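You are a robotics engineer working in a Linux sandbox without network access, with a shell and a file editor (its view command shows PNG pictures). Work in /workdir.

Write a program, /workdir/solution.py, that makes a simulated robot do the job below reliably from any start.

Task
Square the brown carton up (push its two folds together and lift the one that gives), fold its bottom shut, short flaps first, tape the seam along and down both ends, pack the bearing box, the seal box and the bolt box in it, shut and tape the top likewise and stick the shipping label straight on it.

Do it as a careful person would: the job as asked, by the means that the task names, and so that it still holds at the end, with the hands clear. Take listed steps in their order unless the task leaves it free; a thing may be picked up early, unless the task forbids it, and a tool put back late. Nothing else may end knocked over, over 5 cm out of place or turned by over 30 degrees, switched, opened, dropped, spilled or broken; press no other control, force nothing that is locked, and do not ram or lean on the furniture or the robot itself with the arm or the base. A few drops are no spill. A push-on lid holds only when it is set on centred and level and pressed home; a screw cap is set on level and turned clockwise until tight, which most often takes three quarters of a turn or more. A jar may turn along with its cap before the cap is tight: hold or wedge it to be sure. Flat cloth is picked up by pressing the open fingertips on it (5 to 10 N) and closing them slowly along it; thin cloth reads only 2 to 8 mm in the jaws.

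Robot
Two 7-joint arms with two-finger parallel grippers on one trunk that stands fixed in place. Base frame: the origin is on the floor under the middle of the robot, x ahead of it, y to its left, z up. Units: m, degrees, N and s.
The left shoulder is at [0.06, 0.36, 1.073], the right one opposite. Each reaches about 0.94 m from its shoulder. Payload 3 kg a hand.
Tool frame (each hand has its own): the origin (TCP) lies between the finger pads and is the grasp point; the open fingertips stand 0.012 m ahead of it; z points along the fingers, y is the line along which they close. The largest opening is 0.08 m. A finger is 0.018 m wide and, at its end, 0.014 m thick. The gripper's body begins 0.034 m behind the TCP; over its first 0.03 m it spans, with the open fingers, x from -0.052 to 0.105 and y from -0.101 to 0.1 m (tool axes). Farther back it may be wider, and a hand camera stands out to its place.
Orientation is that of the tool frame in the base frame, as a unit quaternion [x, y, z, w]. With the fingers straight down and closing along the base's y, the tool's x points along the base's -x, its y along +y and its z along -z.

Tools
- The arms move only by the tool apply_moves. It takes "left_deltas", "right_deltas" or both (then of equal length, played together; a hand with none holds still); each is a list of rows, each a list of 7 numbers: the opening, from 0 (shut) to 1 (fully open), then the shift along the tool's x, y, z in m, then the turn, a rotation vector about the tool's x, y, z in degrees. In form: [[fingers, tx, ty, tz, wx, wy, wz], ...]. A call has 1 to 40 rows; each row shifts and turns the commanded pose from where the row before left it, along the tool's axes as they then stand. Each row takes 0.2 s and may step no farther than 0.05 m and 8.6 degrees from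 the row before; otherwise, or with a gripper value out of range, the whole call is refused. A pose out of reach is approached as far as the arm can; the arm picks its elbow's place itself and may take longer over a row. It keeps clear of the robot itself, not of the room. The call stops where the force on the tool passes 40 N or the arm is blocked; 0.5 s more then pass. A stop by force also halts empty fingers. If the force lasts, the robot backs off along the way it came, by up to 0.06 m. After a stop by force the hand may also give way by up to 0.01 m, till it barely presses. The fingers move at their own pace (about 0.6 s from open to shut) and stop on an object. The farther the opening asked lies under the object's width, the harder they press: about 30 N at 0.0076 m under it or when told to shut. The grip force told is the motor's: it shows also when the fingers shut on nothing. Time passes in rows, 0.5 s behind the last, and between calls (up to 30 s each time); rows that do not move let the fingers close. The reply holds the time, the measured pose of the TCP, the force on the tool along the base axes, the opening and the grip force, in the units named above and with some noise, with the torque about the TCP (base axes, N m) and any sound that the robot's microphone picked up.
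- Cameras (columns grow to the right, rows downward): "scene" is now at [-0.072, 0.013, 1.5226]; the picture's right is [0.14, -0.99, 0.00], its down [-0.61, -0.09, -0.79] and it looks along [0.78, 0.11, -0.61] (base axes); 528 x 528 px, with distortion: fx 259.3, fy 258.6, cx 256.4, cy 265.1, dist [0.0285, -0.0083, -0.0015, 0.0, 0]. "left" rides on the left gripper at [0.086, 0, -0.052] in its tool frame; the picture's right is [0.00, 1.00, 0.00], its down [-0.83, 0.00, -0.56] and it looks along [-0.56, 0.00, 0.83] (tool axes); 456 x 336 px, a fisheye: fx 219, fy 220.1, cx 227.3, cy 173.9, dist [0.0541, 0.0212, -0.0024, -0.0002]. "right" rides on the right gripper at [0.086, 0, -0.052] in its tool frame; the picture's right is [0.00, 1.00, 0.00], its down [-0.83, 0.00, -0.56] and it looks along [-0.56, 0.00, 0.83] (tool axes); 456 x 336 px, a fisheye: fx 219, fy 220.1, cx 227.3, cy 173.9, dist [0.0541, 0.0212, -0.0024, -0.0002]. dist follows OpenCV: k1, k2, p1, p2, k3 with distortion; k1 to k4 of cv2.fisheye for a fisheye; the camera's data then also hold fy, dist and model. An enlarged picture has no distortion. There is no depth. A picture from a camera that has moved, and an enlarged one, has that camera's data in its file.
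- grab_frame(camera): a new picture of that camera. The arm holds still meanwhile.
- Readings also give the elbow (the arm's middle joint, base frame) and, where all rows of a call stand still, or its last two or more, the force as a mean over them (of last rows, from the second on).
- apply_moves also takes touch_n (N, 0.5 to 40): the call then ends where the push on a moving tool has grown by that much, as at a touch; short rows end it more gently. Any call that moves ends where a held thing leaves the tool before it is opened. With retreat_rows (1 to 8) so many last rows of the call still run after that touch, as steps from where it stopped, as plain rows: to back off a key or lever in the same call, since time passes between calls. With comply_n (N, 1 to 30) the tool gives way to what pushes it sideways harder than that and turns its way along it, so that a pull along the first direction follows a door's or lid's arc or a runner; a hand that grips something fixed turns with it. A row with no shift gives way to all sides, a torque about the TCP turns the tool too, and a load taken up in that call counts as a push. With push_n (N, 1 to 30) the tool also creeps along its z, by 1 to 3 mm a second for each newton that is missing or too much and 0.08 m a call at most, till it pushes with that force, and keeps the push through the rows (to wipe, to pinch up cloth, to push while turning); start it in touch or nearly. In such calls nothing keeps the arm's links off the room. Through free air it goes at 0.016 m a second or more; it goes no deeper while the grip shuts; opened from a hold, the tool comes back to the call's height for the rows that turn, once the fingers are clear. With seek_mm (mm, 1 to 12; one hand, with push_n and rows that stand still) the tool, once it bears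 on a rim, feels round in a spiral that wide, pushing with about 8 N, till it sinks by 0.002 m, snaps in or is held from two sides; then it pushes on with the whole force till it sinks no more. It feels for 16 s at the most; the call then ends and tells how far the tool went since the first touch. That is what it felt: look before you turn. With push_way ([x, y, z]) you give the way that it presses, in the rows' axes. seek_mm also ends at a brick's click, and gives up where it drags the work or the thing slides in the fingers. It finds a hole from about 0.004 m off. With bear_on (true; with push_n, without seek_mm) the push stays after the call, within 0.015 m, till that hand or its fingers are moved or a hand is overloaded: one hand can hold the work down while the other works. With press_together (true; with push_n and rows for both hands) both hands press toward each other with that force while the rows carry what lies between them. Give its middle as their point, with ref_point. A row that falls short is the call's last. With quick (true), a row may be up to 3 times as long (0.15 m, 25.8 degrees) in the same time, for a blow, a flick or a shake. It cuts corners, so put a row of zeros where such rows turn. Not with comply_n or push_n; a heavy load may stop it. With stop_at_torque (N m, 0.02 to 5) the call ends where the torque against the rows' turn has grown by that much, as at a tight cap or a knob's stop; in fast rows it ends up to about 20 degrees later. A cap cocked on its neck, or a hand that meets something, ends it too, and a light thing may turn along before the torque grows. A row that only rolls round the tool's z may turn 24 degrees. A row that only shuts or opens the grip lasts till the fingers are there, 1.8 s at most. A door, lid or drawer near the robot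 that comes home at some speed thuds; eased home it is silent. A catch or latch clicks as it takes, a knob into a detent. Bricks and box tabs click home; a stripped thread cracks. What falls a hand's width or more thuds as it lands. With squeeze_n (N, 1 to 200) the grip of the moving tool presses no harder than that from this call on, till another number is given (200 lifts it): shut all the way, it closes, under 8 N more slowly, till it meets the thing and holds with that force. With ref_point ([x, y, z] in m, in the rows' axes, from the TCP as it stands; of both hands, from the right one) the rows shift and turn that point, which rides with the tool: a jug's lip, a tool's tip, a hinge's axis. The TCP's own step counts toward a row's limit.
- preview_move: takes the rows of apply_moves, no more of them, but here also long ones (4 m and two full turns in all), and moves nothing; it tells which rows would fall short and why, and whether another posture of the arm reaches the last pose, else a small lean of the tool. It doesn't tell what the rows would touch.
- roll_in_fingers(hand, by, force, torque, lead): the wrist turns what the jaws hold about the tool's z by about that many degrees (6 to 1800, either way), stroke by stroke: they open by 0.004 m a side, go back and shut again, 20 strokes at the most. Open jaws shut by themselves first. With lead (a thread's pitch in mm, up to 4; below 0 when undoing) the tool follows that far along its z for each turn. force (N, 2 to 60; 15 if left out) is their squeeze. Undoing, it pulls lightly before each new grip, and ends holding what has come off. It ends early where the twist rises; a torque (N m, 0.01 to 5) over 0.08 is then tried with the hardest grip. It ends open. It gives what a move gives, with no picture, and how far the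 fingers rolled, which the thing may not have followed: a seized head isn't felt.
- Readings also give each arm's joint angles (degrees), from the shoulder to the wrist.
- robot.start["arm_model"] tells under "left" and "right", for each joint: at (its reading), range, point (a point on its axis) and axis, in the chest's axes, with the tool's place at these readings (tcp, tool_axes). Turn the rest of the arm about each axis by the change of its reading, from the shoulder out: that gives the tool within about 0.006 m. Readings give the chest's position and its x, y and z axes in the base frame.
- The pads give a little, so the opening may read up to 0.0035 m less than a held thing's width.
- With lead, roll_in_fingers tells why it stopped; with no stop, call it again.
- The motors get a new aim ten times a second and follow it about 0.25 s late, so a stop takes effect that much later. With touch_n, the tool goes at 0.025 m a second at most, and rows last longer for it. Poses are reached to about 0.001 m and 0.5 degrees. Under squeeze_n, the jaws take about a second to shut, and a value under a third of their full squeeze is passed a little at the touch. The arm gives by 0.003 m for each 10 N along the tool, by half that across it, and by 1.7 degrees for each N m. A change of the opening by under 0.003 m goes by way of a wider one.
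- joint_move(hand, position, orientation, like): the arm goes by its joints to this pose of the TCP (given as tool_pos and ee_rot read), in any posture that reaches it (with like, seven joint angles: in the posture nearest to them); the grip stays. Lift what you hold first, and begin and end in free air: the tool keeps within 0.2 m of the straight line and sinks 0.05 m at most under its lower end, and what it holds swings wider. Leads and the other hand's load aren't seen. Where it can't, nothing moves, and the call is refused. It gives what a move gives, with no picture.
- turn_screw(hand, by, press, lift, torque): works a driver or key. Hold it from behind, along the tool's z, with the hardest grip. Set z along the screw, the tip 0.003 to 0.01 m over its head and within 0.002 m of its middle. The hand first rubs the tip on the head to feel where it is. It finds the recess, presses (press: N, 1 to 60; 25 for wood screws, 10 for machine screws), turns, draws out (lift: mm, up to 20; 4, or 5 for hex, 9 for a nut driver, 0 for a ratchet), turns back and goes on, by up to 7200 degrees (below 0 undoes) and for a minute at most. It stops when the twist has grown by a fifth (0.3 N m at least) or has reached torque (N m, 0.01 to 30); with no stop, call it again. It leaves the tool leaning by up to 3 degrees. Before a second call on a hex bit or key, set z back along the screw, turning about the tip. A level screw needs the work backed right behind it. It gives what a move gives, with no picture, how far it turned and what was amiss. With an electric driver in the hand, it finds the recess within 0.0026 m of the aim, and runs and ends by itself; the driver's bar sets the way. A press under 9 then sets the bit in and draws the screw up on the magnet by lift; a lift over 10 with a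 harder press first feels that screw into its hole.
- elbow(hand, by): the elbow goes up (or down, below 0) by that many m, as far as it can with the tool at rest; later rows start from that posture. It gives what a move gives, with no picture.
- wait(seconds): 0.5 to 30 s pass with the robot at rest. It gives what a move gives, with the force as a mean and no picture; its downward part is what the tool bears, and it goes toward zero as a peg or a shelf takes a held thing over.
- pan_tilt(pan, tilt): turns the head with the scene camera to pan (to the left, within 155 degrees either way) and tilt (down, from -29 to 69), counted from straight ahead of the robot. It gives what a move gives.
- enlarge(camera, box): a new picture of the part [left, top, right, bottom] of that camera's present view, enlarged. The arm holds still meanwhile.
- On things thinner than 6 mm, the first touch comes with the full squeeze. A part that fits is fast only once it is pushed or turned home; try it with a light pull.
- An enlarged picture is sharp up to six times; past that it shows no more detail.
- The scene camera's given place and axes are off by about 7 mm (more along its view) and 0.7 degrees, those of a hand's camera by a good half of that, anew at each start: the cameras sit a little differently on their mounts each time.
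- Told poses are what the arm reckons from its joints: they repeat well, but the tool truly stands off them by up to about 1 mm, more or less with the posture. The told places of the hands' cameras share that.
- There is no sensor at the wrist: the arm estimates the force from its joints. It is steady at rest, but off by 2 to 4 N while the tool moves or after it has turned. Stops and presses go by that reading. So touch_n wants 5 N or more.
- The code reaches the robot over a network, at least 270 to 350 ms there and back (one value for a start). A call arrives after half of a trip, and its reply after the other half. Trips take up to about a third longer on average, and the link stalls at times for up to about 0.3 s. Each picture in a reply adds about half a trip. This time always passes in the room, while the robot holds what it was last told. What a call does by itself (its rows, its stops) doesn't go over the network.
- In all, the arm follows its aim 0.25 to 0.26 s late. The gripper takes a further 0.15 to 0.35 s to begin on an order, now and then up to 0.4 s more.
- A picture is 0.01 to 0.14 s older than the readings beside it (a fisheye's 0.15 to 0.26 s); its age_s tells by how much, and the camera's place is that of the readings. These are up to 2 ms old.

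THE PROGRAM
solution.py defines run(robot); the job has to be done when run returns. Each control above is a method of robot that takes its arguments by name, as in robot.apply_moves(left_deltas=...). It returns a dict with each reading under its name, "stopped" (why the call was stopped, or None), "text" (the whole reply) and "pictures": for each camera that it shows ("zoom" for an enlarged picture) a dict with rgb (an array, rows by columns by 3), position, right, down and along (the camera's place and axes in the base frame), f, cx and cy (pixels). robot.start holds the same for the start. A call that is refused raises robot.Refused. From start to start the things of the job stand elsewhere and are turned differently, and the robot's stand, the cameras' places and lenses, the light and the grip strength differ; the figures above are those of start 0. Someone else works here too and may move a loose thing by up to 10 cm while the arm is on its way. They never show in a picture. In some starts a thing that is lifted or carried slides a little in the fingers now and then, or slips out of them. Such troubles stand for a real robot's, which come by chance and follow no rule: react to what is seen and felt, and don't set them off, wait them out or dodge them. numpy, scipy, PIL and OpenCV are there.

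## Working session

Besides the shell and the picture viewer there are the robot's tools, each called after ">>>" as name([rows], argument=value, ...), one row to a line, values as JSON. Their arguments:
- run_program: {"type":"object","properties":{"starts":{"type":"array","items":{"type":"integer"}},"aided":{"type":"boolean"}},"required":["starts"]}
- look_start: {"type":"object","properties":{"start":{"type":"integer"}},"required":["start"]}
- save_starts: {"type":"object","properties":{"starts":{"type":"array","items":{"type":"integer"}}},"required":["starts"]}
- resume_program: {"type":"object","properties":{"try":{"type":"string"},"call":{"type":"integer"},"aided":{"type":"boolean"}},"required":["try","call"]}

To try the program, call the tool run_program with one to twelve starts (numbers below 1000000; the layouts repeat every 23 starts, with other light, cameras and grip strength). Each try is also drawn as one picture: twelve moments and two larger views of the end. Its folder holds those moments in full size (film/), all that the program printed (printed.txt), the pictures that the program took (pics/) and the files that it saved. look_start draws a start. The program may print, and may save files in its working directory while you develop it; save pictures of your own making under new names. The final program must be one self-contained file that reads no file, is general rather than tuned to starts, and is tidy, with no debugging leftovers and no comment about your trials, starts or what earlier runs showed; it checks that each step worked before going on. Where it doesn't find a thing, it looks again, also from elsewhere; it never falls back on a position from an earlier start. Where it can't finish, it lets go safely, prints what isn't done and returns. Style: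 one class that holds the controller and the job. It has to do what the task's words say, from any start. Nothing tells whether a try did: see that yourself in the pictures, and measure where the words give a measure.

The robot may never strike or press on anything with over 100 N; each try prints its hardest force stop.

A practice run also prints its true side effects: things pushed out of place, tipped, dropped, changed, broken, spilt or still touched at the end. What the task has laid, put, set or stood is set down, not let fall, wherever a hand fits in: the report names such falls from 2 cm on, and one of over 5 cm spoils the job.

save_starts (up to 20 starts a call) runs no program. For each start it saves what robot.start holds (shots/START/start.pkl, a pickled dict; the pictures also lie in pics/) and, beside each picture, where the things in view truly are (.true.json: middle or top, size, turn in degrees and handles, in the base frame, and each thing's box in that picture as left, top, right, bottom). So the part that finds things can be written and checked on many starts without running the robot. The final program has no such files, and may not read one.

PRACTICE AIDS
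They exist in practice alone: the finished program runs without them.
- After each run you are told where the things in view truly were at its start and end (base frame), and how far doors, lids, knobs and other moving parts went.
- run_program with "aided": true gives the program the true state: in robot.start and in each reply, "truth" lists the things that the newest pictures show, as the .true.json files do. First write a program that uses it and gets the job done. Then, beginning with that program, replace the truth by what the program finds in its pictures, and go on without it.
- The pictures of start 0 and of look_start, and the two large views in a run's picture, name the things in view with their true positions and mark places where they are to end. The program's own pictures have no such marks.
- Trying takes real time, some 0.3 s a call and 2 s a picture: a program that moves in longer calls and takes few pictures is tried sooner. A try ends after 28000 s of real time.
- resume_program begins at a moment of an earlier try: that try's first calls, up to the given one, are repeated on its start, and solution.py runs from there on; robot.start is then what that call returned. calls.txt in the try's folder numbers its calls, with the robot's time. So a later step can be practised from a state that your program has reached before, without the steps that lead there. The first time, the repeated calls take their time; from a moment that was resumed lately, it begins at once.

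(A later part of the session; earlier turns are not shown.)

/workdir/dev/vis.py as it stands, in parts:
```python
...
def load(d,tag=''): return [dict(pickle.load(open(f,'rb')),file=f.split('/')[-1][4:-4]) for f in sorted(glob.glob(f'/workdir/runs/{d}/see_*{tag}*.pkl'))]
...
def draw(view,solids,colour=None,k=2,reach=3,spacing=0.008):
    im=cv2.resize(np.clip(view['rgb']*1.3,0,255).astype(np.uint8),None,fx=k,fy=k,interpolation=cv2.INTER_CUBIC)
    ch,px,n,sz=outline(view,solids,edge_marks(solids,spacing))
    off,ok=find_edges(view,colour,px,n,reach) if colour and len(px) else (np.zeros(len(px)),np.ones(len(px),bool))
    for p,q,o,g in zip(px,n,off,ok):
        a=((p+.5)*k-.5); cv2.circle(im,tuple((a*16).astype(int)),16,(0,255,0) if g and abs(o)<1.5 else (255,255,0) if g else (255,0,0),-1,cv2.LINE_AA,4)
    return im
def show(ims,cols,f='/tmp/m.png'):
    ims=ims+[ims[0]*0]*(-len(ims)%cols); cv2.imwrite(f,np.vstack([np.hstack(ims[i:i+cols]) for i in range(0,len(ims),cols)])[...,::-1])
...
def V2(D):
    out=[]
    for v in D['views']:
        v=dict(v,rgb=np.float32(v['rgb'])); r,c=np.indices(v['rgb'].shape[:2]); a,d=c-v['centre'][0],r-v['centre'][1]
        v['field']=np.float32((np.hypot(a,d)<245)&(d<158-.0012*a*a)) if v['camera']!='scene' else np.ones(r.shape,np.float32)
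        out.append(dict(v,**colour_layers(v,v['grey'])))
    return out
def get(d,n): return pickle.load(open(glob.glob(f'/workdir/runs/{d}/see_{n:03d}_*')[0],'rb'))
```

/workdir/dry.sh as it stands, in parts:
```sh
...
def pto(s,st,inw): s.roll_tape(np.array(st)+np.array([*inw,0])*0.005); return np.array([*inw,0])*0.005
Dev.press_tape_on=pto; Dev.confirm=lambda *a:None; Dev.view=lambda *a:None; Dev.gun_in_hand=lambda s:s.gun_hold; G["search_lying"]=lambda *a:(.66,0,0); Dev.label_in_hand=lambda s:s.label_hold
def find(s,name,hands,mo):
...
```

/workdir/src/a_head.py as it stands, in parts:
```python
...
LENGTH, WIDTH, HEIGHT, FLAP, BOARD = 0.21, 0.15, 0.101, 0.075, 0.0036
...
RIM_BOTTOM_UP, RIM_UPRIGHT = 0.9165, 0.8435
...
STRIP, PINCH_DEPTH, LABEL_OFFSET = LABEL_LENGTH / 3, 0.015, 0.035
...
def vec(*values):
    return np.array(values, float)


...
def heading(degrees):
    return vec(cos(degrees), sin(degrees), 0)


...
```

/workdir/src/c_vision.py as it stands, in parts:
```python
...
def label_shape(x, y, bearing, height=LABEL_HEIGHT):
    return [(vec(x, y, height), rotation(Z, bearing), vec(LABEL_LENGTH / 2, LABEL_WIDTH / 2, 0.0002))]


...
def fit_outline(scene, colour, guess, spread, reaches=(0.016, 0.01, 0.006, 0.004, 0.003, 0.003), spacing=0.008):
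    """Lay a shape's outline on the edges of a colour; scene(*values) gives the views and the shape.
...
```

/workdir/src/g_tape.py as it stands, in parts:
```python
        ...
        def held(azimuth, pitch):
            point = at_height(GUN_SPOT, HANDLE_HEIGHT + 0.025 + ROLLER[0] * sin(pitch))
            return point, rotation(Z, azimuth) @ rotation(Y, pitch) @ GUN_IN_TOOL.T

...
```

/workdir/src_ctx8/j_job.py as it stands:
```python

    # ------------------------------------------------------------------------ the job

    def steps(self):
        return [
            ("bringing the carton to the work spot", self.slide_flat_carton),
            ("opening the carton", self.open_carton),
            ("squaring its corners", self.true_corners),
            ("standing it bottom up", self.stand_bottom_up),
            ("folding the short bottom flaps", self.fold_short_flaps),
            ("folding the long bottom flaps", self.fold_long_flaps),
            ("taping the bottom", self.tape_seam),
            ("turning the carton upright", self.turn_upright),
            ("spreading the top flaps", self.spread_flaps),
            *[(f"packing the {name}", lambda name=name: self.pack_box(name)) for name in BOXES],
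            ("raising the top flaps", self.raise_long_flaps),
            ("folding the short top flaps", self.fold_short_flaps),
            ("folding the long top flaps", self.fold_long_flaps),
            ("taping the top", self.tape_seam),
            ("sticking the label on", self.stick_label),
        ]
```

View /tmp/m.png

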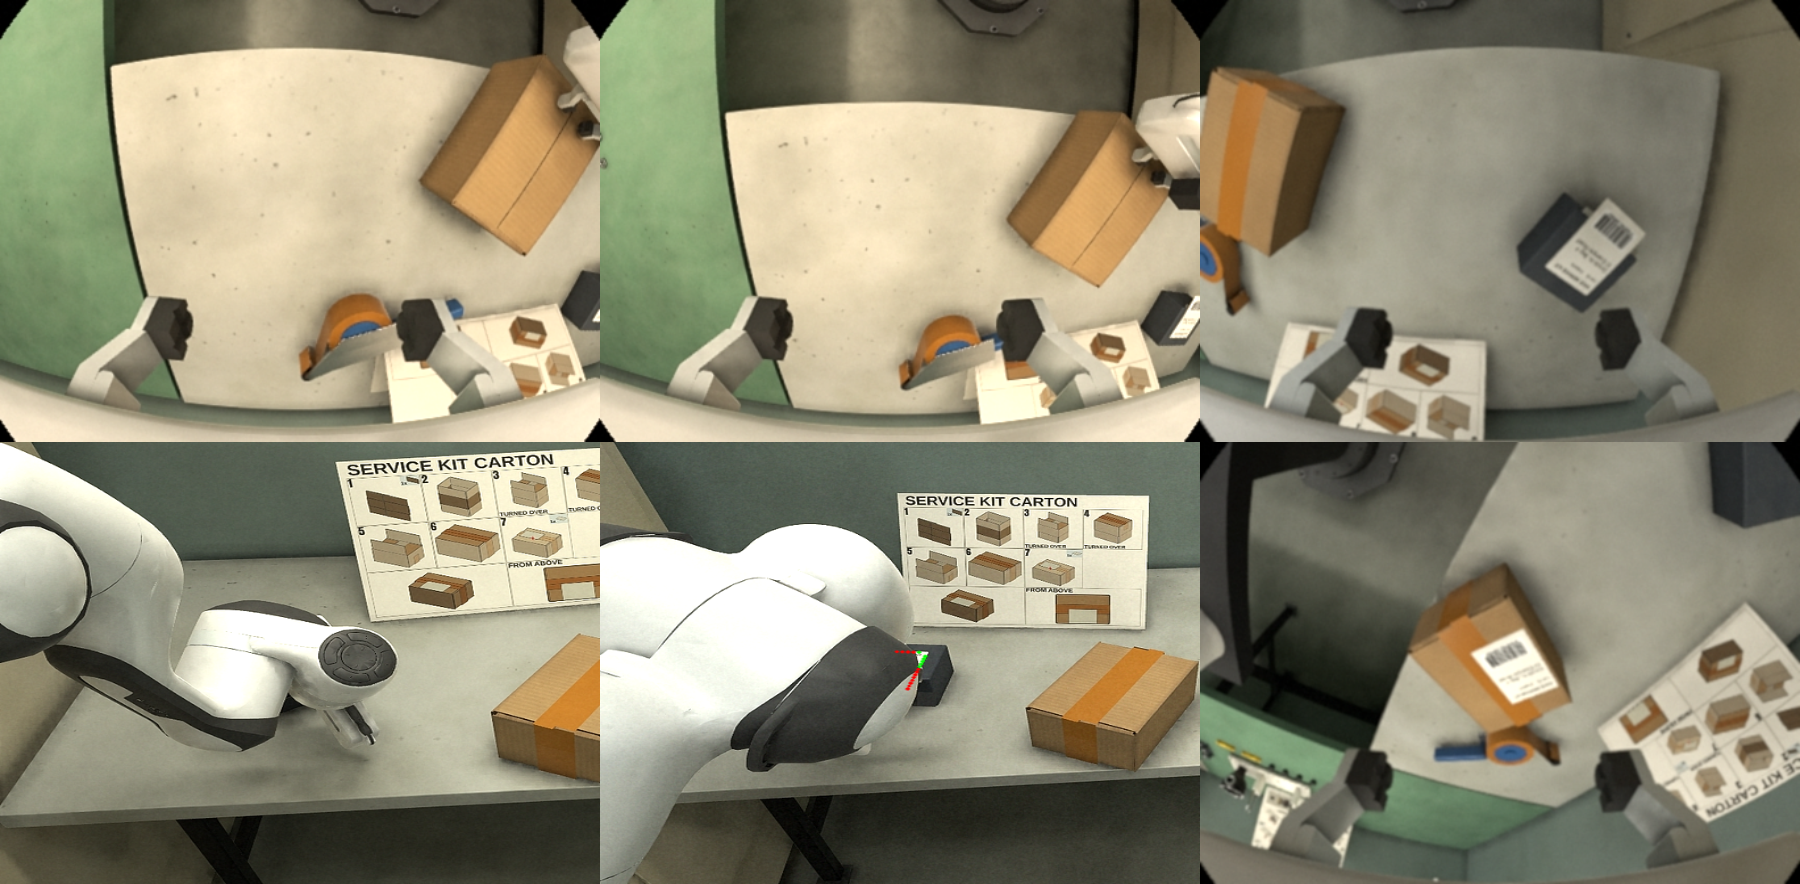

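```bash
cd /workdir && cat > /tmp/s.py <<'E'
exec(open('/workdir/dev/vis.py').read())
for f in [sorted(glob.glob(f'/workdir/runs/{d}/see_*_carton.pkl'))[-1] for d in ('064_start0','064_start7','064_start25','064_start26','064_start27','064_start29','063_start6','063_start23','062_start3','062_start4')]+glob.glob('/workdir/runs/064_start24/see_0[67][49]_carton.pkl'):
    D=pickle.load(open(f,'rb')); vs=V2(D); x,y,b=D['values'][:3]; c=vec(x,y,0)+heading(b)*LABEL_OFFSET
    o=[fit_outline(lambda *v:(vs,label_shape(*v,RIM_UPRIGHT+BOARD)),col,(*c[:2],b-90),(.01,.01,8),spacing=.004) for col in ('label','not carton')]
    print(f[14:34],*[f'{np.round((v-(*c[:2],b-90))*(1e3,1e3,1),1)} {a:.2f}' for v,a in o])
E
python3 /tmp/s.py; sed -i 's/Dev.gun_in_hand=lambda s:s.gun_hold;/Dev.gun_in_hand=lambda s:(np.zeros(3),rotation(Y,float(os.environ.get("PITCH",0)))@GUN_IN_TOOL);/' dry.sh; for p in 0 5 8.5 -6; do echo P$p; PITCH=$p GUN="(.713,-.342,4)" ALL=1 ./dry.sh 2>&1 | awk '/== 3/,/== 4/' | grep -E "tape_seam|put_gun|take_gun" | awk '{print $4,$8,$17}' | uniq -f2 | tr '\n' '|' | cut -c1-700; echo; done; python3 - <<'E'
import pickle,glob,numpy as np
for f in sorted(glob.glob('/workdir/runs/06[34]*/see_*held.pkl')): D=pickle.load(open(f,'rb')); print(f[14:33],np.round(D['state']['right_joint angles']).astype(int),round(D['state']['right_grip_force']))
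E
```

```text
064_start0/see_074_c [-1.7 -0.9  0.3] 0.99 [-1.2 -0.5  0.6] 0.83
064_start7/see_072_c [-1.2 -2.2  0.3] 1.00 [-1.1 -2.   0.4] 0.85
064_start25/see_069_ [-0.4 -1.3 -0.1] 1.00 [-0.2 -1.  -0.1] 0.85
064_start26/see_069_ [-1.4 -0.6 -0. ] 1.00 [-1.2 -0.2  0. ] 0.85
064_start27/see_067_ [-1.2  1.6 -0. ] 1.00 [-1.   2.1  0.1] 0.84
064_start29/see_071_ [-1.5 -0.8  0.1] 0.99 [-1.3 -0.5  0.2] 0.85
063_start6/see_095_c [-1.2 -1.   0.2] 0.99 [-1.  -0.7  0.4] 0.84
063_start23/see_075_ [-1.3  0.6 -0.1] 0.85 [-1.3  1.2  0.3] 0.70
062_start3/see_077_c [ 0.   3.3 -0.3] 0.75 [0.2 3.8 0.2] 0.70
062_start4/see_085_c [-1.4  2.8 -0. ] 0.75 [-1.4  3.3  0.1] 0.70
064_start24/see_069_ [0. 0. 0.] 0.00 [0. 0. 0.] 0.00
064_start24/see_074_ [-1.3  0.8 -0. ] 0.60 [-0.8  1.2  0.3] 0.58
064_start24/see_079_ [-0.6  0.5  0.1] 0.50 [-0.3  0.9  0.4] 0.49
P0
R55(j2) 23/58 [-29,44,36,95,-30,58,15]|R46(j2) 23/52 [-26,53,32,93,-34,52,17]|R47(j2) 23/52 [-27,50,33,94,-32,53,16]|R29(j2) 23/27 [-66,67,84,113,70,27,39]|R13(j7) 23/27 [-26,80,59,59,63,37,106]|R14(j7) 23/14 [-51,70,90,105,77,14,22]|  |R18(j2) 24/5 [-52,81,96,111,100,5,1]|R13(j5) 64/29 [-30,33,73,145,151,55,-96]|R17(j5) 64/37 [-47,43,86,142,147,46,-61]|R8(j5) 72/12 [-25,49,31,94,-31,53,15]|R47(j2) 72/51 [-24,52,30,93,-32,51,16]|R51(j2) 72/53 [-28,42,35,96,-27,59,13]|

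P5
R55(j2) 23/58 [-29,44,36,95,-30,58,15]|R46(j2) 23/52 [-26,53,32,93,-34,52,17]|R47(j2) 23/52 [-27,50,33,94,-32,53,16]|R29(j2) 23/27 [-66,67,84,113,70,27,39]|R6(j7) 23/27 [-24,79,55,56,58,41,113]|R7(j7) 23/11 [-51,67,90,106,75,11,27]|  |R19(j2) 24/-2 [-51,80,98,110,99,-2,3]|R4(j5) 64/30 [-24,23,70,146,160,60,-93]|R9(j5) 64/38 [-47,30,89,143,155,48,-54]|R2(j5) 72/14 [-24,46,28,99,-30,44,15]|R50(j2) 72/43 [-23,49,27,98,-31,43,16]|R54(j2) 72/45 [-27,38,32,101,-26,50,13]|

P8.5
R55(j2) 23/58 [-29,44,36,95,-30,58,15]|R46(j2) 23/52 [-26,53,32,93,-34,52,17]|R47(j2) 23/52 [-27,50,33,94,-32,53,16]|R29(j2) 23/27 [-66,67,84,113,70,27,39]|R2(j7) 23/28 [-22,79,53,53,55,45,117]|R2(j7) 23/8 [-50,64,89,106,73,8,32]|  |R18(j2) 24/-8 [-49,81,100,109,97,-8,5]|R0(j5) 64/30 [-30,32,75,146,164,58,-104]|R2(j5) 64/27 [-48,44,89,141,162,40,-72]|R0(j5) 72/27 [-20,43,23,103,-26,38,14]|R53(j2) 72/36 [-19,46,22,102,-27,36,14]|R57(j2) 72/38 [-23,35,27,104,-22,44,11]|

P-6
R55(j2) 23/58 [-29,44,36,95,-30,58,15]|R46(j2) 23/52 [-26,53,32,93,-34,52,17]|R47(j2) 23/52 [-27,50,33,94,-32,53,16]|R29(j2) 23/27 [-66,67,84,113,70,27,39]|R17(j2) 23/27 [-28,82,64,62,69,33,96]|R21(j2) 23/19 [-51,74,90,105,78,19,18]|  |R16(j2) 24/11 [-53,83,95,112,98,11,0]|R24(j5) 64/27 [-35,44,75,142,140,47,-99]|R27(j5) 64/35 [-47,57,85,140,137,42,-66]|R16(j5) 72/11 [-26,53,34,88,-32,63,15]|R43(j2) 72/61 [-25,56,33,87,-33,61,15]|R47(j2) 72/64 [-28,46,38,89,-28,69,14]|

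063_start23/see_017 [-63  53  75 112  85  38  33] 31
063_start23/see_068 [-44  30  46 112 103  61  35] 31
063_start6/see_017_ [-64  56  77 112  82  36  35] 37
063_start6/see_086_ [-55  38  60 112  96  53  34] 37
063_start7/see_022_ [-66  67  84 113  69  26  39] 26
064_start0/see_019_ [-52  36  57 111  96  56  36] 30
064_start0/see_067_ [-51  34  56 112  99  56  35] 30
064_start24/see_017 [-66  63  82 112  75  30  36] 21
064_start24/see_068 [-54  38  60 112  96  53  34] 21
064_start25/see_017 [-59  45  68 111  89  46  35] 43
064_start25/see_062 [-40  28  42 112 104  63  36] 43
064_start26/see_017 [-66  67  84 113  69  27  39] 22
064_start26/see_062 [-44  30  46 112 103  61  35] 22
064_start27/see_017 [-67  68  85 113  69  25  39] 22
064_start27/see_062 [-57  40  63 112  95  50  34] 22
064_start29/see_017 [-58  42  65 112  93  49  34] 36
064_start29/see_062 [-50  34  54 112  98  57  36] 36
064_start5/see_017_ [-66  65  83 113  73  28  37] 21
064_start7/see_017_ [-63  52  74 112  84  40  35] 26
064_start7/see_065_ [-48  32  52 112 100  58  36] 25
```

```bash
cd /workdir && grep -h CAL runs/064*/log.txt | cut -c1-150; cat > /tmp/s.py <<'E'
exec(open('/workdir/dev/vis.py').read())
D=get('064_start24',79); vs=V2(D); L=D['truth']['shipping label']; print(L['centre'],L['yaw'])
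ims=[draw(v,label_shape(*L['centre'][:2],L['yaw']+90,RIM_UPRIGHT+BOARD),'label',k=3,spacing=.004)[300:900,400:1050] for v in vs]
show(ims,2)
for v in vs: print(fit_outline(lambda *p:([v],label_shape(*p,RIM_UPRIGHT+BOARD)),'label',(*L['centre'][:2],L['yaw']+90),(.01,.01,8),spacing=.004))
for z in (-.004,-.002,0,.002,.004): print(z,fit_outline(lambda *p:(vs,label_shape(*p,RIM_UPRIGHT+BOARD+z)),'label',(*L['centre'][:2],L['yaw']+90),(.01,.01,8),spacing=.004))
E
python3 /tmp/s.py
```

```text
    CAL a0.93 [-0.3  2.2 -0.4  0.2 -0.2 -0.7] [ 3.7 -1.3  1.5 -0.2 -0.1  0.2] [1.2 0.3 4.  0.2 0.8 0.1]
    CAL a0.95 [ 3.9 -1.7  2.  -0.8 -0.2  0. ] [-3.   0.3  5.1 -0.6  0.4 -0. ] [-3.5  0.1 -2.3 -0.6 -0.2  0.1]
    CAL a0.94 [ 5.9 -3.2  6.4 -0.5  0.2 -0.3] [ 0.6 -7.   1.  -0.3  0.2 -0.3] [-0.9 -0.3 -7.6  0.4 -0.8  0.7]
    CAL a0.94 [ 2.4  3.6  2.6 -0.1  0.2  0.2] [-1.4 -2.6  1.5 -0.2  0.2 -0.3] [0.2 0.5 8.2 0.6 0.3 0.2]
    CAL a0.94 [ 0.1  2.4  2.5  0.3  0.1 -0.1] [ 2.6 -3.6 11.4 -0.1  0.  -0.1] [ 1.3  4.9 -0.4 -0.1 -0.2 -0.1]
    CAL a0.91 [-1.5 -4.7  1.8  0.   0.   0.2] [-2.7  2.5 10.  -0.3  0.1  0.1] [-3.7  0.9 -0.2  0.3 -0.1 -0.2]
    CAL a0.95 [ 2.8  0.4 11.4 -0.5 -0.1 -0.1] [ 0.3  3.5  0.1 -0.1  0.6 -0.3] [ 0.3  3.8 -2.4 -0.1  0.5  0.5]
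    CAL a0.96 [-1.2  5.5 -0.5 -0.3 -0.  -0.2] [ 2.3 -0.1  8.1 -0.9  0.1 -0. ] [ 4.  -1.2  2.3  0.4 -0.2 -0.4]
[0.676, -0.032, 0.845] -120.0
(array([  0.6739,  -0.0299, -30.1038]), np.float64(1.0))
(array([  0.6761,  -0.0362, -30.2978]), np.float64(1.0))
-0.004 (array([  0.6756,  -0.0327, -30.2628]), np.float64(1.0))
-0.002 (array([  0.6755,  -0.033 , -30.4155]), np.float64(0.9946380697050938))
0 (array([  0.6774,  -0.0328, -30.504 ]), np.float64(0.49865951742627346))
0.002 (array([  0.6793,  -0.0325, -30.1383]), np.float64(0.4718498659517426))
0.004 (array([  0.6805,  -0.0324, -30.1465]), np.float64(0.45698924731182794))
```

View /tmp/m.png

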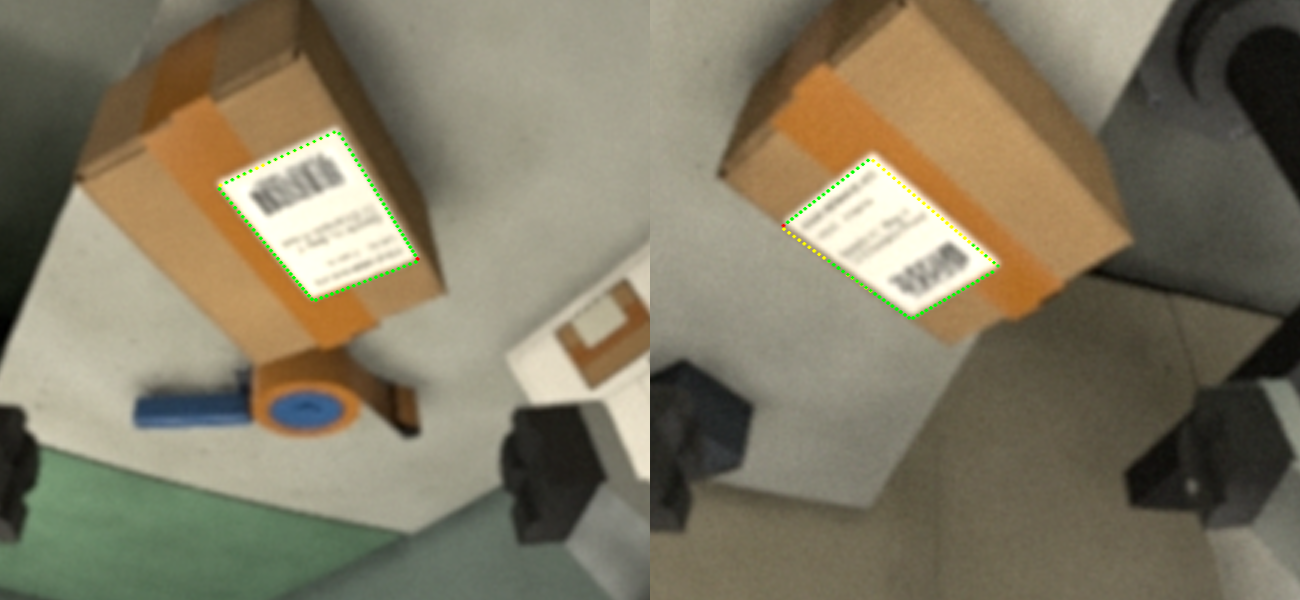

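```bash
cd /workdir; wc src/*.py; cat src/i_label.py
```

```text
  259  1611 11197 src/a_head.py
   64   439  3704 src/b_arm.py
  331  2148 17077 src/c_vision.py
  177   981  9009 src/d_ctrl.py
  205  1172 10585 src/e_see.py
  223  1333 12394 src/f_carton.py
  135   908  8054 src/g_tape.py
  135   868  7744 src/h_pack.py
   69   425  4118 src/i_label.py
   32   142  1654 src/j_job.py
    4     3    45 src/k_run.py
  128  1237  9484 src/z_dev.py
 1762 11267 95065 total

    # ------------------------------------------------------------------------ label

    def label_at(self, far_end, bearing, slope, bend=45):
        """The pose that holds the label by its first strip, bent up by `bend`, the others rising at `slope`."""
        ahead = heading(bearing)
        fold = far_end + (Z * sin(slope) - ahead * cos(slope)) * 2 * STRIP
        pinch = fold + (Z * sin(bend) - ahead * cos(bend)) * (STRIP - PINCH_DEPTH)
        label_axes = rotation(Z, bearing) @ rotation(Y, 45)
        hold_point, hold_axes = self.label_hold
        axes = label_axes @ hold_axes.T
        return pinch - axes @ hold_point, axes

    def label_spot(self):
        """Where the label's far end belongs on the carton, and the label's bearing there."""
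        top, across, along = self.carton_axes()
        return top + across * LABEL_OFFSET - along * LABEL_LENGTH / 2 + Z * BOARD, self.bearing - 90

    def take_label(self):
        """Lift the label's overhanging end on one finger, pinch it and peel the label off its feeder."""
        self.find_boxes([])
        centre, bearing = self.label
        end, (goal, goal_bearing) = centre + heading(bearing) * LABEL_LENGTH / 2, self.label_spot()
        options = []
        for side in (Y, -Y):
            self.label_hold = (Z * TIP, leaning(side, 0, -X).T)
            before = shifted(self.label_at(end, bearing, 0, 0), -heading(bearing) * 0.04)
            way = [shifted(before, Z * 0.15), before, self.label_at(end, bearing, 0, 0),
                   self.label_at(end, bearing, 45), self.label_at(at_height(end, self.rim + 0.06), bearing, 45),
                   self.label_at(goal + Z * 0.05, goal_bearing, 50), self.label_at(goal, goal_bearing, 0)]
            options.append((*self.plan("left", way, self.obstacles()), self.label_hold, way))
        posture, _, self.label_hold, way = max(options, key=lambda option: option[1])
        self.swing_to("left", way[0], posture)
        self.move(left=way[1], jaws=0.3, step=0.025)
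        self.confirm("label", "scene", label_shape(*centre[:2], bearing))
        self.move(left=way[2], step=0.01)
        self.move(left=[self.label_at(end, bearing, 0, bend) for bend in (15, 30, 45)], step=0.003)
        self.grip("left", 0.0)
        self.move(left=[self.label_at(end, bearing, slope) for slope in range(5, 46, 5)], step=0.004)
        self.move(left=way[4:6], step=0.015, turn=4)

    def stick_label(self):
        """Lay the label down from its far end, let go of it while the other hand holds it, and press it on."""
        def pressing(distance, height):
            return fingertips(goal - heading(bearing) * distance + Z * height, leaning(heading(bearing - 10), 27),
                              HALF_FINGER)

        self.turn_to(TAPING_BEARING, slack=3)
        self.stand_aside()
        self.take_label()
        top, across, along = self.carton_axes()
        goal, bearing = self.label_spot()
        self.move(left=self.label_at(goal - across * LABEL_OFFSET + Z * 0.02, bearing, 52), step=0.01)
        self.move(right=(top - along * 0.14 + Z * 0.14, leaning(-along, 5)))
        with contextlib.suppress(RuntimeError):
            self.label_hold = self.label_in_hand()
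        self.move(left=self.label_at(goal + Z * 0.008, bearing, 52), step=0.01)
        self.move(left=[self.label_at(goal, bearing, slope) for slope in np.linspace(52, 0, 14)], step=0.003)
        self.move(right=[shifted(pressing(-0.02, 0.12), -Y * 0.05), pressing(0.0, 0.04)], jaws=0.3)
        self.move(right=[pressing(0.025, 0.008), pressing(0.025, -0.004)], step=0.004)
        held = self.aim["left"]
        self.grip("left", 0.08)
        self.move(left=shifted(held, -held[1][:, 2] * 0.025), step=0.003)
        self.move(left=shifted(held, Z * 0.15 - heading(bearing) * 0.1))
        self.park("left")
        for strips in (1.5, 2.3, 2.8):
            self.move(right=[shifted(self.aim["right"], Z * 0.012), pressing(strips * STRIP, 0.008),
                             pressing(strips * STRIP, -0.004)], step=0.003)
        self.move(right=shifted(self.aim["right"], Z * 0.02), step=0.005)
```

```bash
cd /workdir; cat src/g_tape.py
```

```text
    # ------------------------------------------------------------------------ tape

    def gun_at(self, along, rise, lean):
        """The pose that has the gun's roller over the seam, `along` from its middle, `rise` over the rim."""
        top, across, seam = self.carton_axes()
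        nose = rotation(across, lean) @ -Z
        gun_axes = np.column_stack([nose, np.cross(nose, across), -across])
        hold_point, hold_axes = self.gun_hold
        axes = gun_axes @ hold_axes.T
        return top + seam * along + Z * rise - gun_axes @ ROLLER - axes @ hold_point, axes

    def gun_way_up(self, bearing):
        """From lying at a bearing to upright beside the carton, with the gun's nose kept low over the free bench."""
        def held(azimuth, pitch):
            point = at_height(GUN_SPOT, HANDLE_HEIGHT + 0.025 + ROLLER[0] * sin(pitch))
            return point, rotation(Z, azimuth) @ rotation(Y, pitch) @ GUN_IN_TOOL.T

        way = [*[held(azimuth, 0) for azimuth in np.linspace(wrap(bearing - 50) + 50, self.bearing - 135, 3)],
               *[held(self.bearing - turn, pitch) for turn, pitch in ((150, 25), (165, 55), (180, 90))]]
        return [*way, (WORK_SPOT + vec(0.08, -0.18, 1.08), way[-1][1])]

    def take_gun(self):
        point, bearing = self.find_gun()
        grasp = (point, rotation(Z, bearing) @ GUN_IN_TOOL.T)
        self.gun_hold = (np.zeros(3), GUN_IN_TOOL)
        way = [shifted(grasp, Z * 0.22), grasp, shifted(grasp, Z * 0.025), *self.gun_way_up(bearing),
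               self.gun_at(-0.135, -0.045, FIRST_WALL_LEAN), self.gun_at(-0.098, 0.012, -10), self.gun_at(0, 0.012, 0),
               self.gun_at(0.1, 0.012, -30), self.gun_at(0.12, -0.005, LAST_WALL_LEAN),
               self.gun_at(0.115, -0.045, LAST_WALL_LEAN)]
        posture, margin = self.plan("right", way)
        if margin < 3 or clearance(swept(grasp, SPAN, (0, 0.05, 0.1)), self.carton_shape()) < 0.005:
            self.drag_gun(point)
            return
        self.swing_to("right", way[0], posture)
        self.move(right=shifted(grasp, Z * 0.08), jaws=0.8)
        self.confirm("tape gun", "right", gun_shape(point, rotation(Z, bearing)))
        self.move(right=grasp, step=0.015)
        if not 0.018 < self.grip("right", 0.0) < 0.028:
            raise RuntimeError("the tape gun's handle is not in the hand")
        self.gun_rest = self.gun_rest or (point, bearing)
        self.carried = ("right", self.put_gun_back)
        self.move(right=[shifted(grasp, Z * lift) for lift in (0.005, 0.025)], step=0.01)
        self.move(right=self.gun_way_up(bearing), step=0.02, turn=6)
        self.follow_gun()

    def drag_gun(self, point):
        """Drag the lying gun under the fingertips toward the free bench, where the hand can come over it."""
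        drag, options = unit(at_height(GUN_SPOT - point, 0)) * 0.06, []
        for azimuth in range(-180, -29, 30):
            press = fingertips(point + Z * HANDLE_SIZE[2] / 2, leaning(heading(azimuth), 25), HALF_FINGER)
            way = [shifted(press, drag * share + Z * lift)
                   for share, lift in ((0, 0.2), (0, 0.01), (0, -0.003), (1, -0.003), (1, 0.02))]
            if clearance(swept(press, 0, (0, 0.05, 0.1)), self.carton_shape()) > 0.005:
                options.append((*self.plan("right", way, self.carton_shape()), way))
        if not options:
            raise RuntimeError("there is no way to reach the tape gun")
        posture, _, way = max(options, key=lambda option: option[1])
        self.swing_to("right", way[0], posture)
        self.move(right=way[1], jaws=0.0)
        self.move(right=way[2:], step=0.005)
        self.park("right")

    def follow_gun(self):
        """Allow for it if the gun has slid in the fingers."""
        point, axes = self.gun_in_hand()
        if np.linalg.norm(point - self.gun_hold[0] + (axes - self.gun_hold[1]) @ ROLLER) > 0.008:
            self.gun_hold = (point, axes)

    def put_gun_back(self):
        (point, bearing), (hold_point, hold_axes) = self.gun_rest, self.gun_hold
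        axes = rotation(Z, bearing) @ hold_axes.T
        rest = (point - axes @ hold_point, axes)
        aside = (WORK_SPOT + vec(0.06, -0.22, 1.08), self.gun_at(0, 0, -60)[1])
        self.move(right=[shifted(self.aim["right"], Z * 0.12), aside, shifted(rest, Z * 0.15), shifted(rest, Z * 0.025)],
                  step=0.02, turn=6)
        self.move(right=shifted(rest, Z * 0.002), step=0.005)
        self.grip("right", 0.7)
        self.carried = self.gun_rest = None
        self.move(right=shifted(rest, Z * 0.1))

    def roll_tape(self, *stations):
        """Lead the gun slowly through stations (along, rise, lean), and give the sounds that it makes."""
        self.heard = []
        self.move(right=[self.gun_at(*station) for station in stations], step=0.002, turn=2)
        return self.heard

    def press_tape_on(self, station, inward):
        """Press the roller on bit by bit until the tape takes or it bears firmly; gives the shift that keeps it so."""
        _, _, along = self.carton_axes()
        for depth in np.arange(-0.0095, 0.0135, 0.0015):
            sounds = self.roll_tape(vec(*station) + vec(*inward, 0) * depth)
            give = -self.give("right") @ (along * inward[0] + Z * inward[1])
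            if "rip" in sounds or give > 0.003:
                return vec(*inward, 0) * (depth + min(0.002, 0.004 - give))
        raise RuntimeError("the tape does not take")

    def tape_seam(self):
        """Shut the long flaps, hold them, and lay one strip up one end, along the seam and down the other.

        The roller is eased off at both corners, where it would catch on the flaps' edges.
        """
        self.fold_long_flaps()
        both, self.folds = self.aim["left"], np.full(4, 90.0)
        self.find_carton(["right"])
        self.persist("taking the tape gun", lambda: self.carried, self.take_gun, ["right"])
        self.move(left=both)
        top, across, along = self.carton_axes()
        wall, lid = LENGTH / 2 + BOARD + ROLLER_RADIUS, BOARD + ROLLER_RADIUS
        lean = FIRST_WALL_LEAN
        self.move(right=[self.gun_at(-wall - 0.025, 0.03, 25), self.gun_at(-wall - 0.017, -0.042, lean)])
        shift = self.press_tape_on((-wall, -0.042, lean), (1, 0))
        if "rip" not in self.roll_tape(shift + (-wall, -0.042, lean), shift + (-wall, -0.004, lean)):
            raise RuntimeError("the tape does not unroll")
        self.move(right=[self.gun_at(*shift + (-wall - 0.011, -0.002, lean)), self.gun_at(-wall - 0.006, lid + 0.004, 20),
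                         self.gun_at(-0.108, lid + 0.011, 0), self.gun_at(-0.098, lid + 0.011, -10)], step=0.005, turn=4)
        shift = self.press_tape_on((-0.098, lid, -10), (0, -1))
        self.roll_tape(shift + (-0.098, lid, -10), shift + (-0.05, lid, -10), shift + (0, lid, 0))
        far = fingertips(top + across * 0.062 + Z * (BOARD - 0.009), leaning(across, 35), HALF_FINGER)
        self.move(left=[shifted(both, Z * 0.025 + along * 0.02), shifted(both, Z * 0.05 + along * 0.03 + across * 0.12),
                        shifted(far, across * 0.13 + Z * 0.1), shifted(far, across * 0.02 + Z * 0.03)])
        self.move(left=far, step=0.008, jaws=1.0)
        self.roll_tape(shift + (0.02, lid, -15), shift + (0.098, lid, -30))
        lean = LAST_WALL_LEAN
        self.move(right=[self.gun_at(*shift + (0.104, lid + 0.011, -35)), self.gun_at(wall + 0.009, lid + 0.002, -55),
                         self.gun_at(wall + 0.011, -0.003, lean)], step=0.005, turn=4)
        shift = self.press_tape_on((wall, -0.003, lean), (-1, 0))
        self.roll_tape(shift + (wall, -0.003, lean), shift + (wall, -0.038, lean))
        for lean in range(-52, -20, 3):
            if "snap" in self.roll_tape(shift + (wall, -0.032, lean)) or np.linalg.norm(self.give("right")) > 0.01:
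                break
        self.move(right=self.gun_at(wall + 0.04, -0.032, -40), step=0.02)
        self.move(left=shifted(far, across * 0.04 + Z * 0.06))
        self.put_gun_back()
        self.folds = np.full(4, 90.0)
```

```bash
cd /workdir; cat src/e_see.py; cat src/j_job.py
```

```text
    # ------------------------------------------------------------------------ seeing

    def screens(self, camera):
        """The parts of the arms that may hide something from a camera."""
        solids = []
        for hand in HANDS:
            point, axes = self.measured(hand)
            parts = hand_blocks((point, axes), self.opening(hand))
            wrist, elbow = point - axes[:, 2] * WRIST, np.array(self.state[hand + "_elbow"])
            solids += parts[-4:] if hand == camera else [*parts, beam(wrist, elbow, 0.09)]
        return [(middle, axes, half + 0.003) for middle, axes, half in solids]

    def view(self, camera, target=at_height(WORK_SPOT, RIM_UPRIGHT)):
        """A new picture, sorted by colours: of a hand's camera, or of the head's round a target."""
        if camera in HANDS:
            picture = self.call("grab_frame", camera=camera)["pictures"][camera]
            rows, columns = np.indices(picture["rgb"].shape[:2])
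            aside, down = columns - picture["cx"], rows - picture["cy"]
            field = (np.hypot(aside, down) < 245) & (down < 158 - 0.0012 * aside ** 2)
        else:
            column, row = np.clip(project(self.head, target), 90, 437).astype(int).tolist()
            box = [column - 90, row - 90, column + 90, row + 90]
            picture = self.call("enlarge", camera=camera, box=box)["pictures"]["zoom"]
            field = np.ones(picture["rgb"].shape[:2])
        view = dict(optics(picture, picture["dist"] if camera in HANDS else PLAIN_LENS),
                    rgb=np.float32(picture["rgb"]), field=np.float32(field), screens=self.screens(camera))
        if camera not in self.greys:
            self.greys[camera] = bench_grey(view)
        return dict(remounted(view, self.mounts[camera]), **colour_layers(view, self.greys[camera]))

    def calibrate(self):
        """Measure how the cameras sit on their mounts, from many views of the flat carton."""
        def scene(x, y, bearing, *errors):
            mounts = dict(zip(CAMERAS, np.reshape(errors, (3, 6))))
            return [remounted(view, mounts[camera]) for camera, view in views], lying_shape(x, y, bearing, 2)

        self.call("pan_tilt", pan=-5, tilt=44)
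        self.park()
        self.head = optics(self.call("grab_frame", camera="scene")["pictures"]["scene"], PLAIN_LENS)
        views = [(camera, self.view(camera)) for camera in CAMERAS]
        for left, right, height in ((65, -165, 1.0), (110, -110, 0.94), (165, -65, 1.0)):
            self.move(*[(at_height(WORK_SPOT + heading(azimuth) * 0.16, height), leaning(heading(azimuth), 5))
                        for azimuth in (left, right)])
            views += [(hand, self.view(hand)) for hand in HANDS]
        spread = np.repeat([0.003, 0.007, 0.003, 0.007, 0.007, 0.012], 3)
        place = search_lying([view for camera, view in views if camera in HANDS], 2)
        values, agreement = fit_outline(scene, "carton", (*place, *np.zeros(18)),
                                        (0.02, 0.02, 5, *spread), (0.02, 0.012, 0.008, 0.005, 0.003, 0.003), 0.012)
        if agreement < GOOD_FIT:
            raise RuntimeError("the views of the carton do not agree")
        self.mounts = dict(zip(CAMERAS, values[3:].reshape(3, 6)))

    def find(self, name, hands, make_out):
        """Make a thing out from where the hands are or, failing that, from places round about."""
        home = {hand: self.aim[hand] for hand in hands}
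        for shift in (None, vec(-0.07, 0, 0.03), vec(0, 0.08, -0.02), vec(0, -0.08, -0.02)):
            if shift is not None:
                self.move(**{hand: shifted(pose, shift) for hand, pose in home.items()})
            self.views = [self.view(hand) for hand in hands]
            values, agreement = make_out(self.views)
            if shift is not None:
                self.move(**home)
            if agreement > FAIR_FIT:
                return values
        raise RuntimeError(f"the {name} is not to be seen")

    def confirm(self, name, camera, solids):
        """Glance at a thing before touching it, unless it has been doubted and then seen again at this place."""
        def scene(x, y):
            return views, [(middle + (x, y, 0), axes, half) for middle, axes, half in solids]

        if np.linalg.norm(solids[0][0] - self.doubted) < 0.005:
            return
        views = [self.view(camera, np.mean([middle for middle, _, _ in solids], axis=0))]
        shift, agreement = fit_outline(scene, name, (0, 0), (0.01, 0.01), (0.008, 0.005, 0.004), 0.005)
        if agreement < 0.45 or np.linalg.norm(shift) > 0.01:
            self.doubted = solids[0][0]
            raise RuntimeError(f"the {name} has moved")

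    def carton_shape(self):
        if self.lying:
            return lying_shape(*self.centre[:2], self.bearing, self.shear)
        return standing_shape(self.rim, *self.centre[:2], self.bearing, self.shear, *self.folds)

    def find_lying_carton(self):
        self.park()
        x, y, self.bearing, self.shear = self.find("carton", HANDS, lambda views: make_out_lying(views, self.shear))
        self.centre = vec(x, y, 0)

    def find_carton(self, hands=HANDS):
        """Find the standing carton and its flaps, unless the hands have stayed parked since the last time."""
        self.park(*hands)
        if not self.sighted:
            x, y, self.bearing, self.shear, *folds = self.find(
                "carton", hands, lambda views: make_out_standing(views, self.rim, self.folds))
            self.centre, self.folds, self.sighted = vec(x, y, 0), np.array(folds), True

    def overlook(self, hand):
        """Take a hand's camera over its side of the bench."""
        pose = (vec(0.70, 0.27 if hand == "left" else -0.36, TABLE + 0.32), leaning(-X, -12))
        self.swing_to(hand, pose, self.plan(hand, [pose])[0])

    def find_gun(self):
        """The tape gun's grasp point and bearing."""
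        self.overlook("right")
        x, y, bearing = self.find("tape gun", ["right"], make_out_gun)
        return vec(x, y, HANDLE_HEIGHT), bearing

    def find_label(self):
        self.overlook("left")
        x, y, bearing = self.find("label", ["left"], make_out_label)
        self.label = (vec(x, y, LABEL_HEIGHT), bearing)

    def find_boxes(self, names):
        """Find the feeder by its label, and some boxes."""
        self.find_label()
        feeder, self.boxes = feeder_shape(*self.label[0][:2], self.label[1]), {}
        for name in names:
            x, y, bearing = self.find(name, ["left"], lambda views: make_out_box(hidden_by(feeder, views), name))
            self.boxes[name] = (vec(x, y, 0), bearing, BOXES[name])

    def gun_in_hand(self):
        """The held gun's grasp point and axes in the tool's frame, from the head's view of its handle."""
        def in_tool(x, z, pitch):
            return vec(x, 0, z), rotation(Y, pitch) @ GUN_IN_TOOL

        def scene(*values):
            grasp, sides = in_tool(*values)
            return views, gun_shape(point + axes @ grasp, axes @ sides)[:1]

        point, axes = self.measured("right")
        views = [self.view("scene", point)]
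        values, agreement = fit_outline(scene, "tape gun", np.zeros(3), (0.005, 0.005, 8), spacing=0.003)
        if agreement < FAIR_FIT:
            raise RuntimeError("the tape gun does not sit in the hand")
        return in_tool(*values)

    def label_in_hand(self):
        """Where the label that hangs over the carton is pinched, and its axes there, in the tool's frame."""
        def in_tool(along, aside, twist):
            point, axes = self.label_hold
            return point + axes @ vec(along, aside, 0), axes @ rotation(Z, twist)

        def make_out(views):
            def scene(along, aside, twist, droop):
                pinch, sides = in_tool(along, aside, twist)
                (middle, sides, half), hanging = hanging_shape(point + axes @ pinch, axes @ sides, droop)
                return hidden_by([(middle, sides, half + 0.012)], views), [hanging]

            return fit_outline(scene, "not carton", (0, 0, 0, 10), (0.005, 0.005, 8, 5), spacing=0.003)

        point, axes = self.measured("left")
        return in_tool(*self.find("held label", ["right"], make_out)[:3])

    # ------------------------------------------------------------------------ checks

    def is_square(self):
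        self.find_lying_carton()
        return abs(self.shear - 90) < 3.5

    def stands(self, rim):
        """Whether the carton has been stood with its rim at this height, and is seen so."""
        if self.lying or self.rim != rim:
            return False
        self.find_carton()
        return True

    def stands_at(self, bearing, spot, slack):
        self.find_carton()
        return abs(self.bearing - bearing) < 5 * slack and np.linalg.norm(self.centre - spot) < 0.012 * slack

    def has_folds(self, flaps, least, most):
        self.find_carton()
        return all(least < fold < most for fold in self.folds[flaps])

    def is_packed(self, name):
        """Whether a box's colour shows through the carton's opening."""
        self.find_carton()
        top, across, along = self.carton_axes()
        grid = np.stack(np.meshgrid(*[np.linspace(-0.48, 0.48, 60)] * 2), -1)
        return self.coverage(name, top + grid @ [along * LENGTH, across * WIDTH]) > 0.004

    def is_taped(self):
        """Whether tape shows on both sides of the seam and down both ends."""
        self.find_carton()
        top, across, along = self.carton_axes()
        end = along * (LENGTH / 2 + BOARD)
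        runs = ((top + Z * BOARD - end * 0.9, top + Z * BOARD + end * 0.9),
                *[(top + side - Z * 0.005, top + side - Z * 0.03) for side in (end, -end)])
        return all(self.coverage("tape", np.linspace(*run, 20) + [[across * 0.008], [across * -0.008]]) > 0.7
                   for run in runs)

    def is_labelled(self):
        """Whether the label lies flat and straight on the carton."""
        self.find_carton()
        end, bearing = self.label_spot()
        x, y, height = end - heading(bearing) * LABEL_LENGTH / 2
        values, agreement = fit_outline(lambda *values: (self.views, label_shape(*values, height)), "label",
                                        (x, y, bearing), (0.01, 0.01, 8), spacing=0.004)
        return agreement > FAIR_FIT and abs(values[2] - bearing) < 10

    def coverage(self, colour, points):
        """The share of some points that show a colour, in the best of the last views."""
        return max(np.mean(sample(view[colour], project(view, points)) > 0.8) for view in self.views)

    # ------------------------------------------------------------------------ the job

    def steps(self):
        """Each step of the job: its name, the check that it is done, and its action."""
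        def shutting(end):
            return [(f"folding the short {end} flaps", lambda: self.has_folds(SHORT, 35, 120), self.fold_short_flaps),
                    (f"shutting and taping the {end}", self.is_taped, self.tape_seam)]

        return [
            ("calibrating the cameras", lambda: self.mounts["left"].any(), self.calibrate),
            ("setting the carton up", lambda: self.stands(RIM_BOTTOM_UP), self.stand_bottom_up),
            *shutting("bottom"),
            ("turning the carton upright", lambda: self.stands(RIM_UPRIGHT), self.turn_upright),
            *[("spreading the top flaps", partial(self.has_folds, flaps, -90, -28), partial(self.spread_flaps, flaps))
              for flaps in (SHORT, LONG)],
            *[(f"packing the {name}", partial(self.is_packed, name), partial(self.pack_box, name)) for name in BOXES],
            ("raising the long top flaps", lambda: self.has_folds(LONG, -26, 30), self.raise_long_flaps),
            *shutting("top"),
            ("sticking the label on", self.is_labelled, self.stick_label),
        ]

    def run(self):
        steps = self.steps()
        for index, step in enumerate(steps):
            try:
                self.persist(*step)
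            except RuntimeError:
                self.withdraw(HANDS)
                print("Not done:", "; ".join(name for name, _, _ in steps[index:]))
                return
        print("The carton is packed, taped and labelled.")
```

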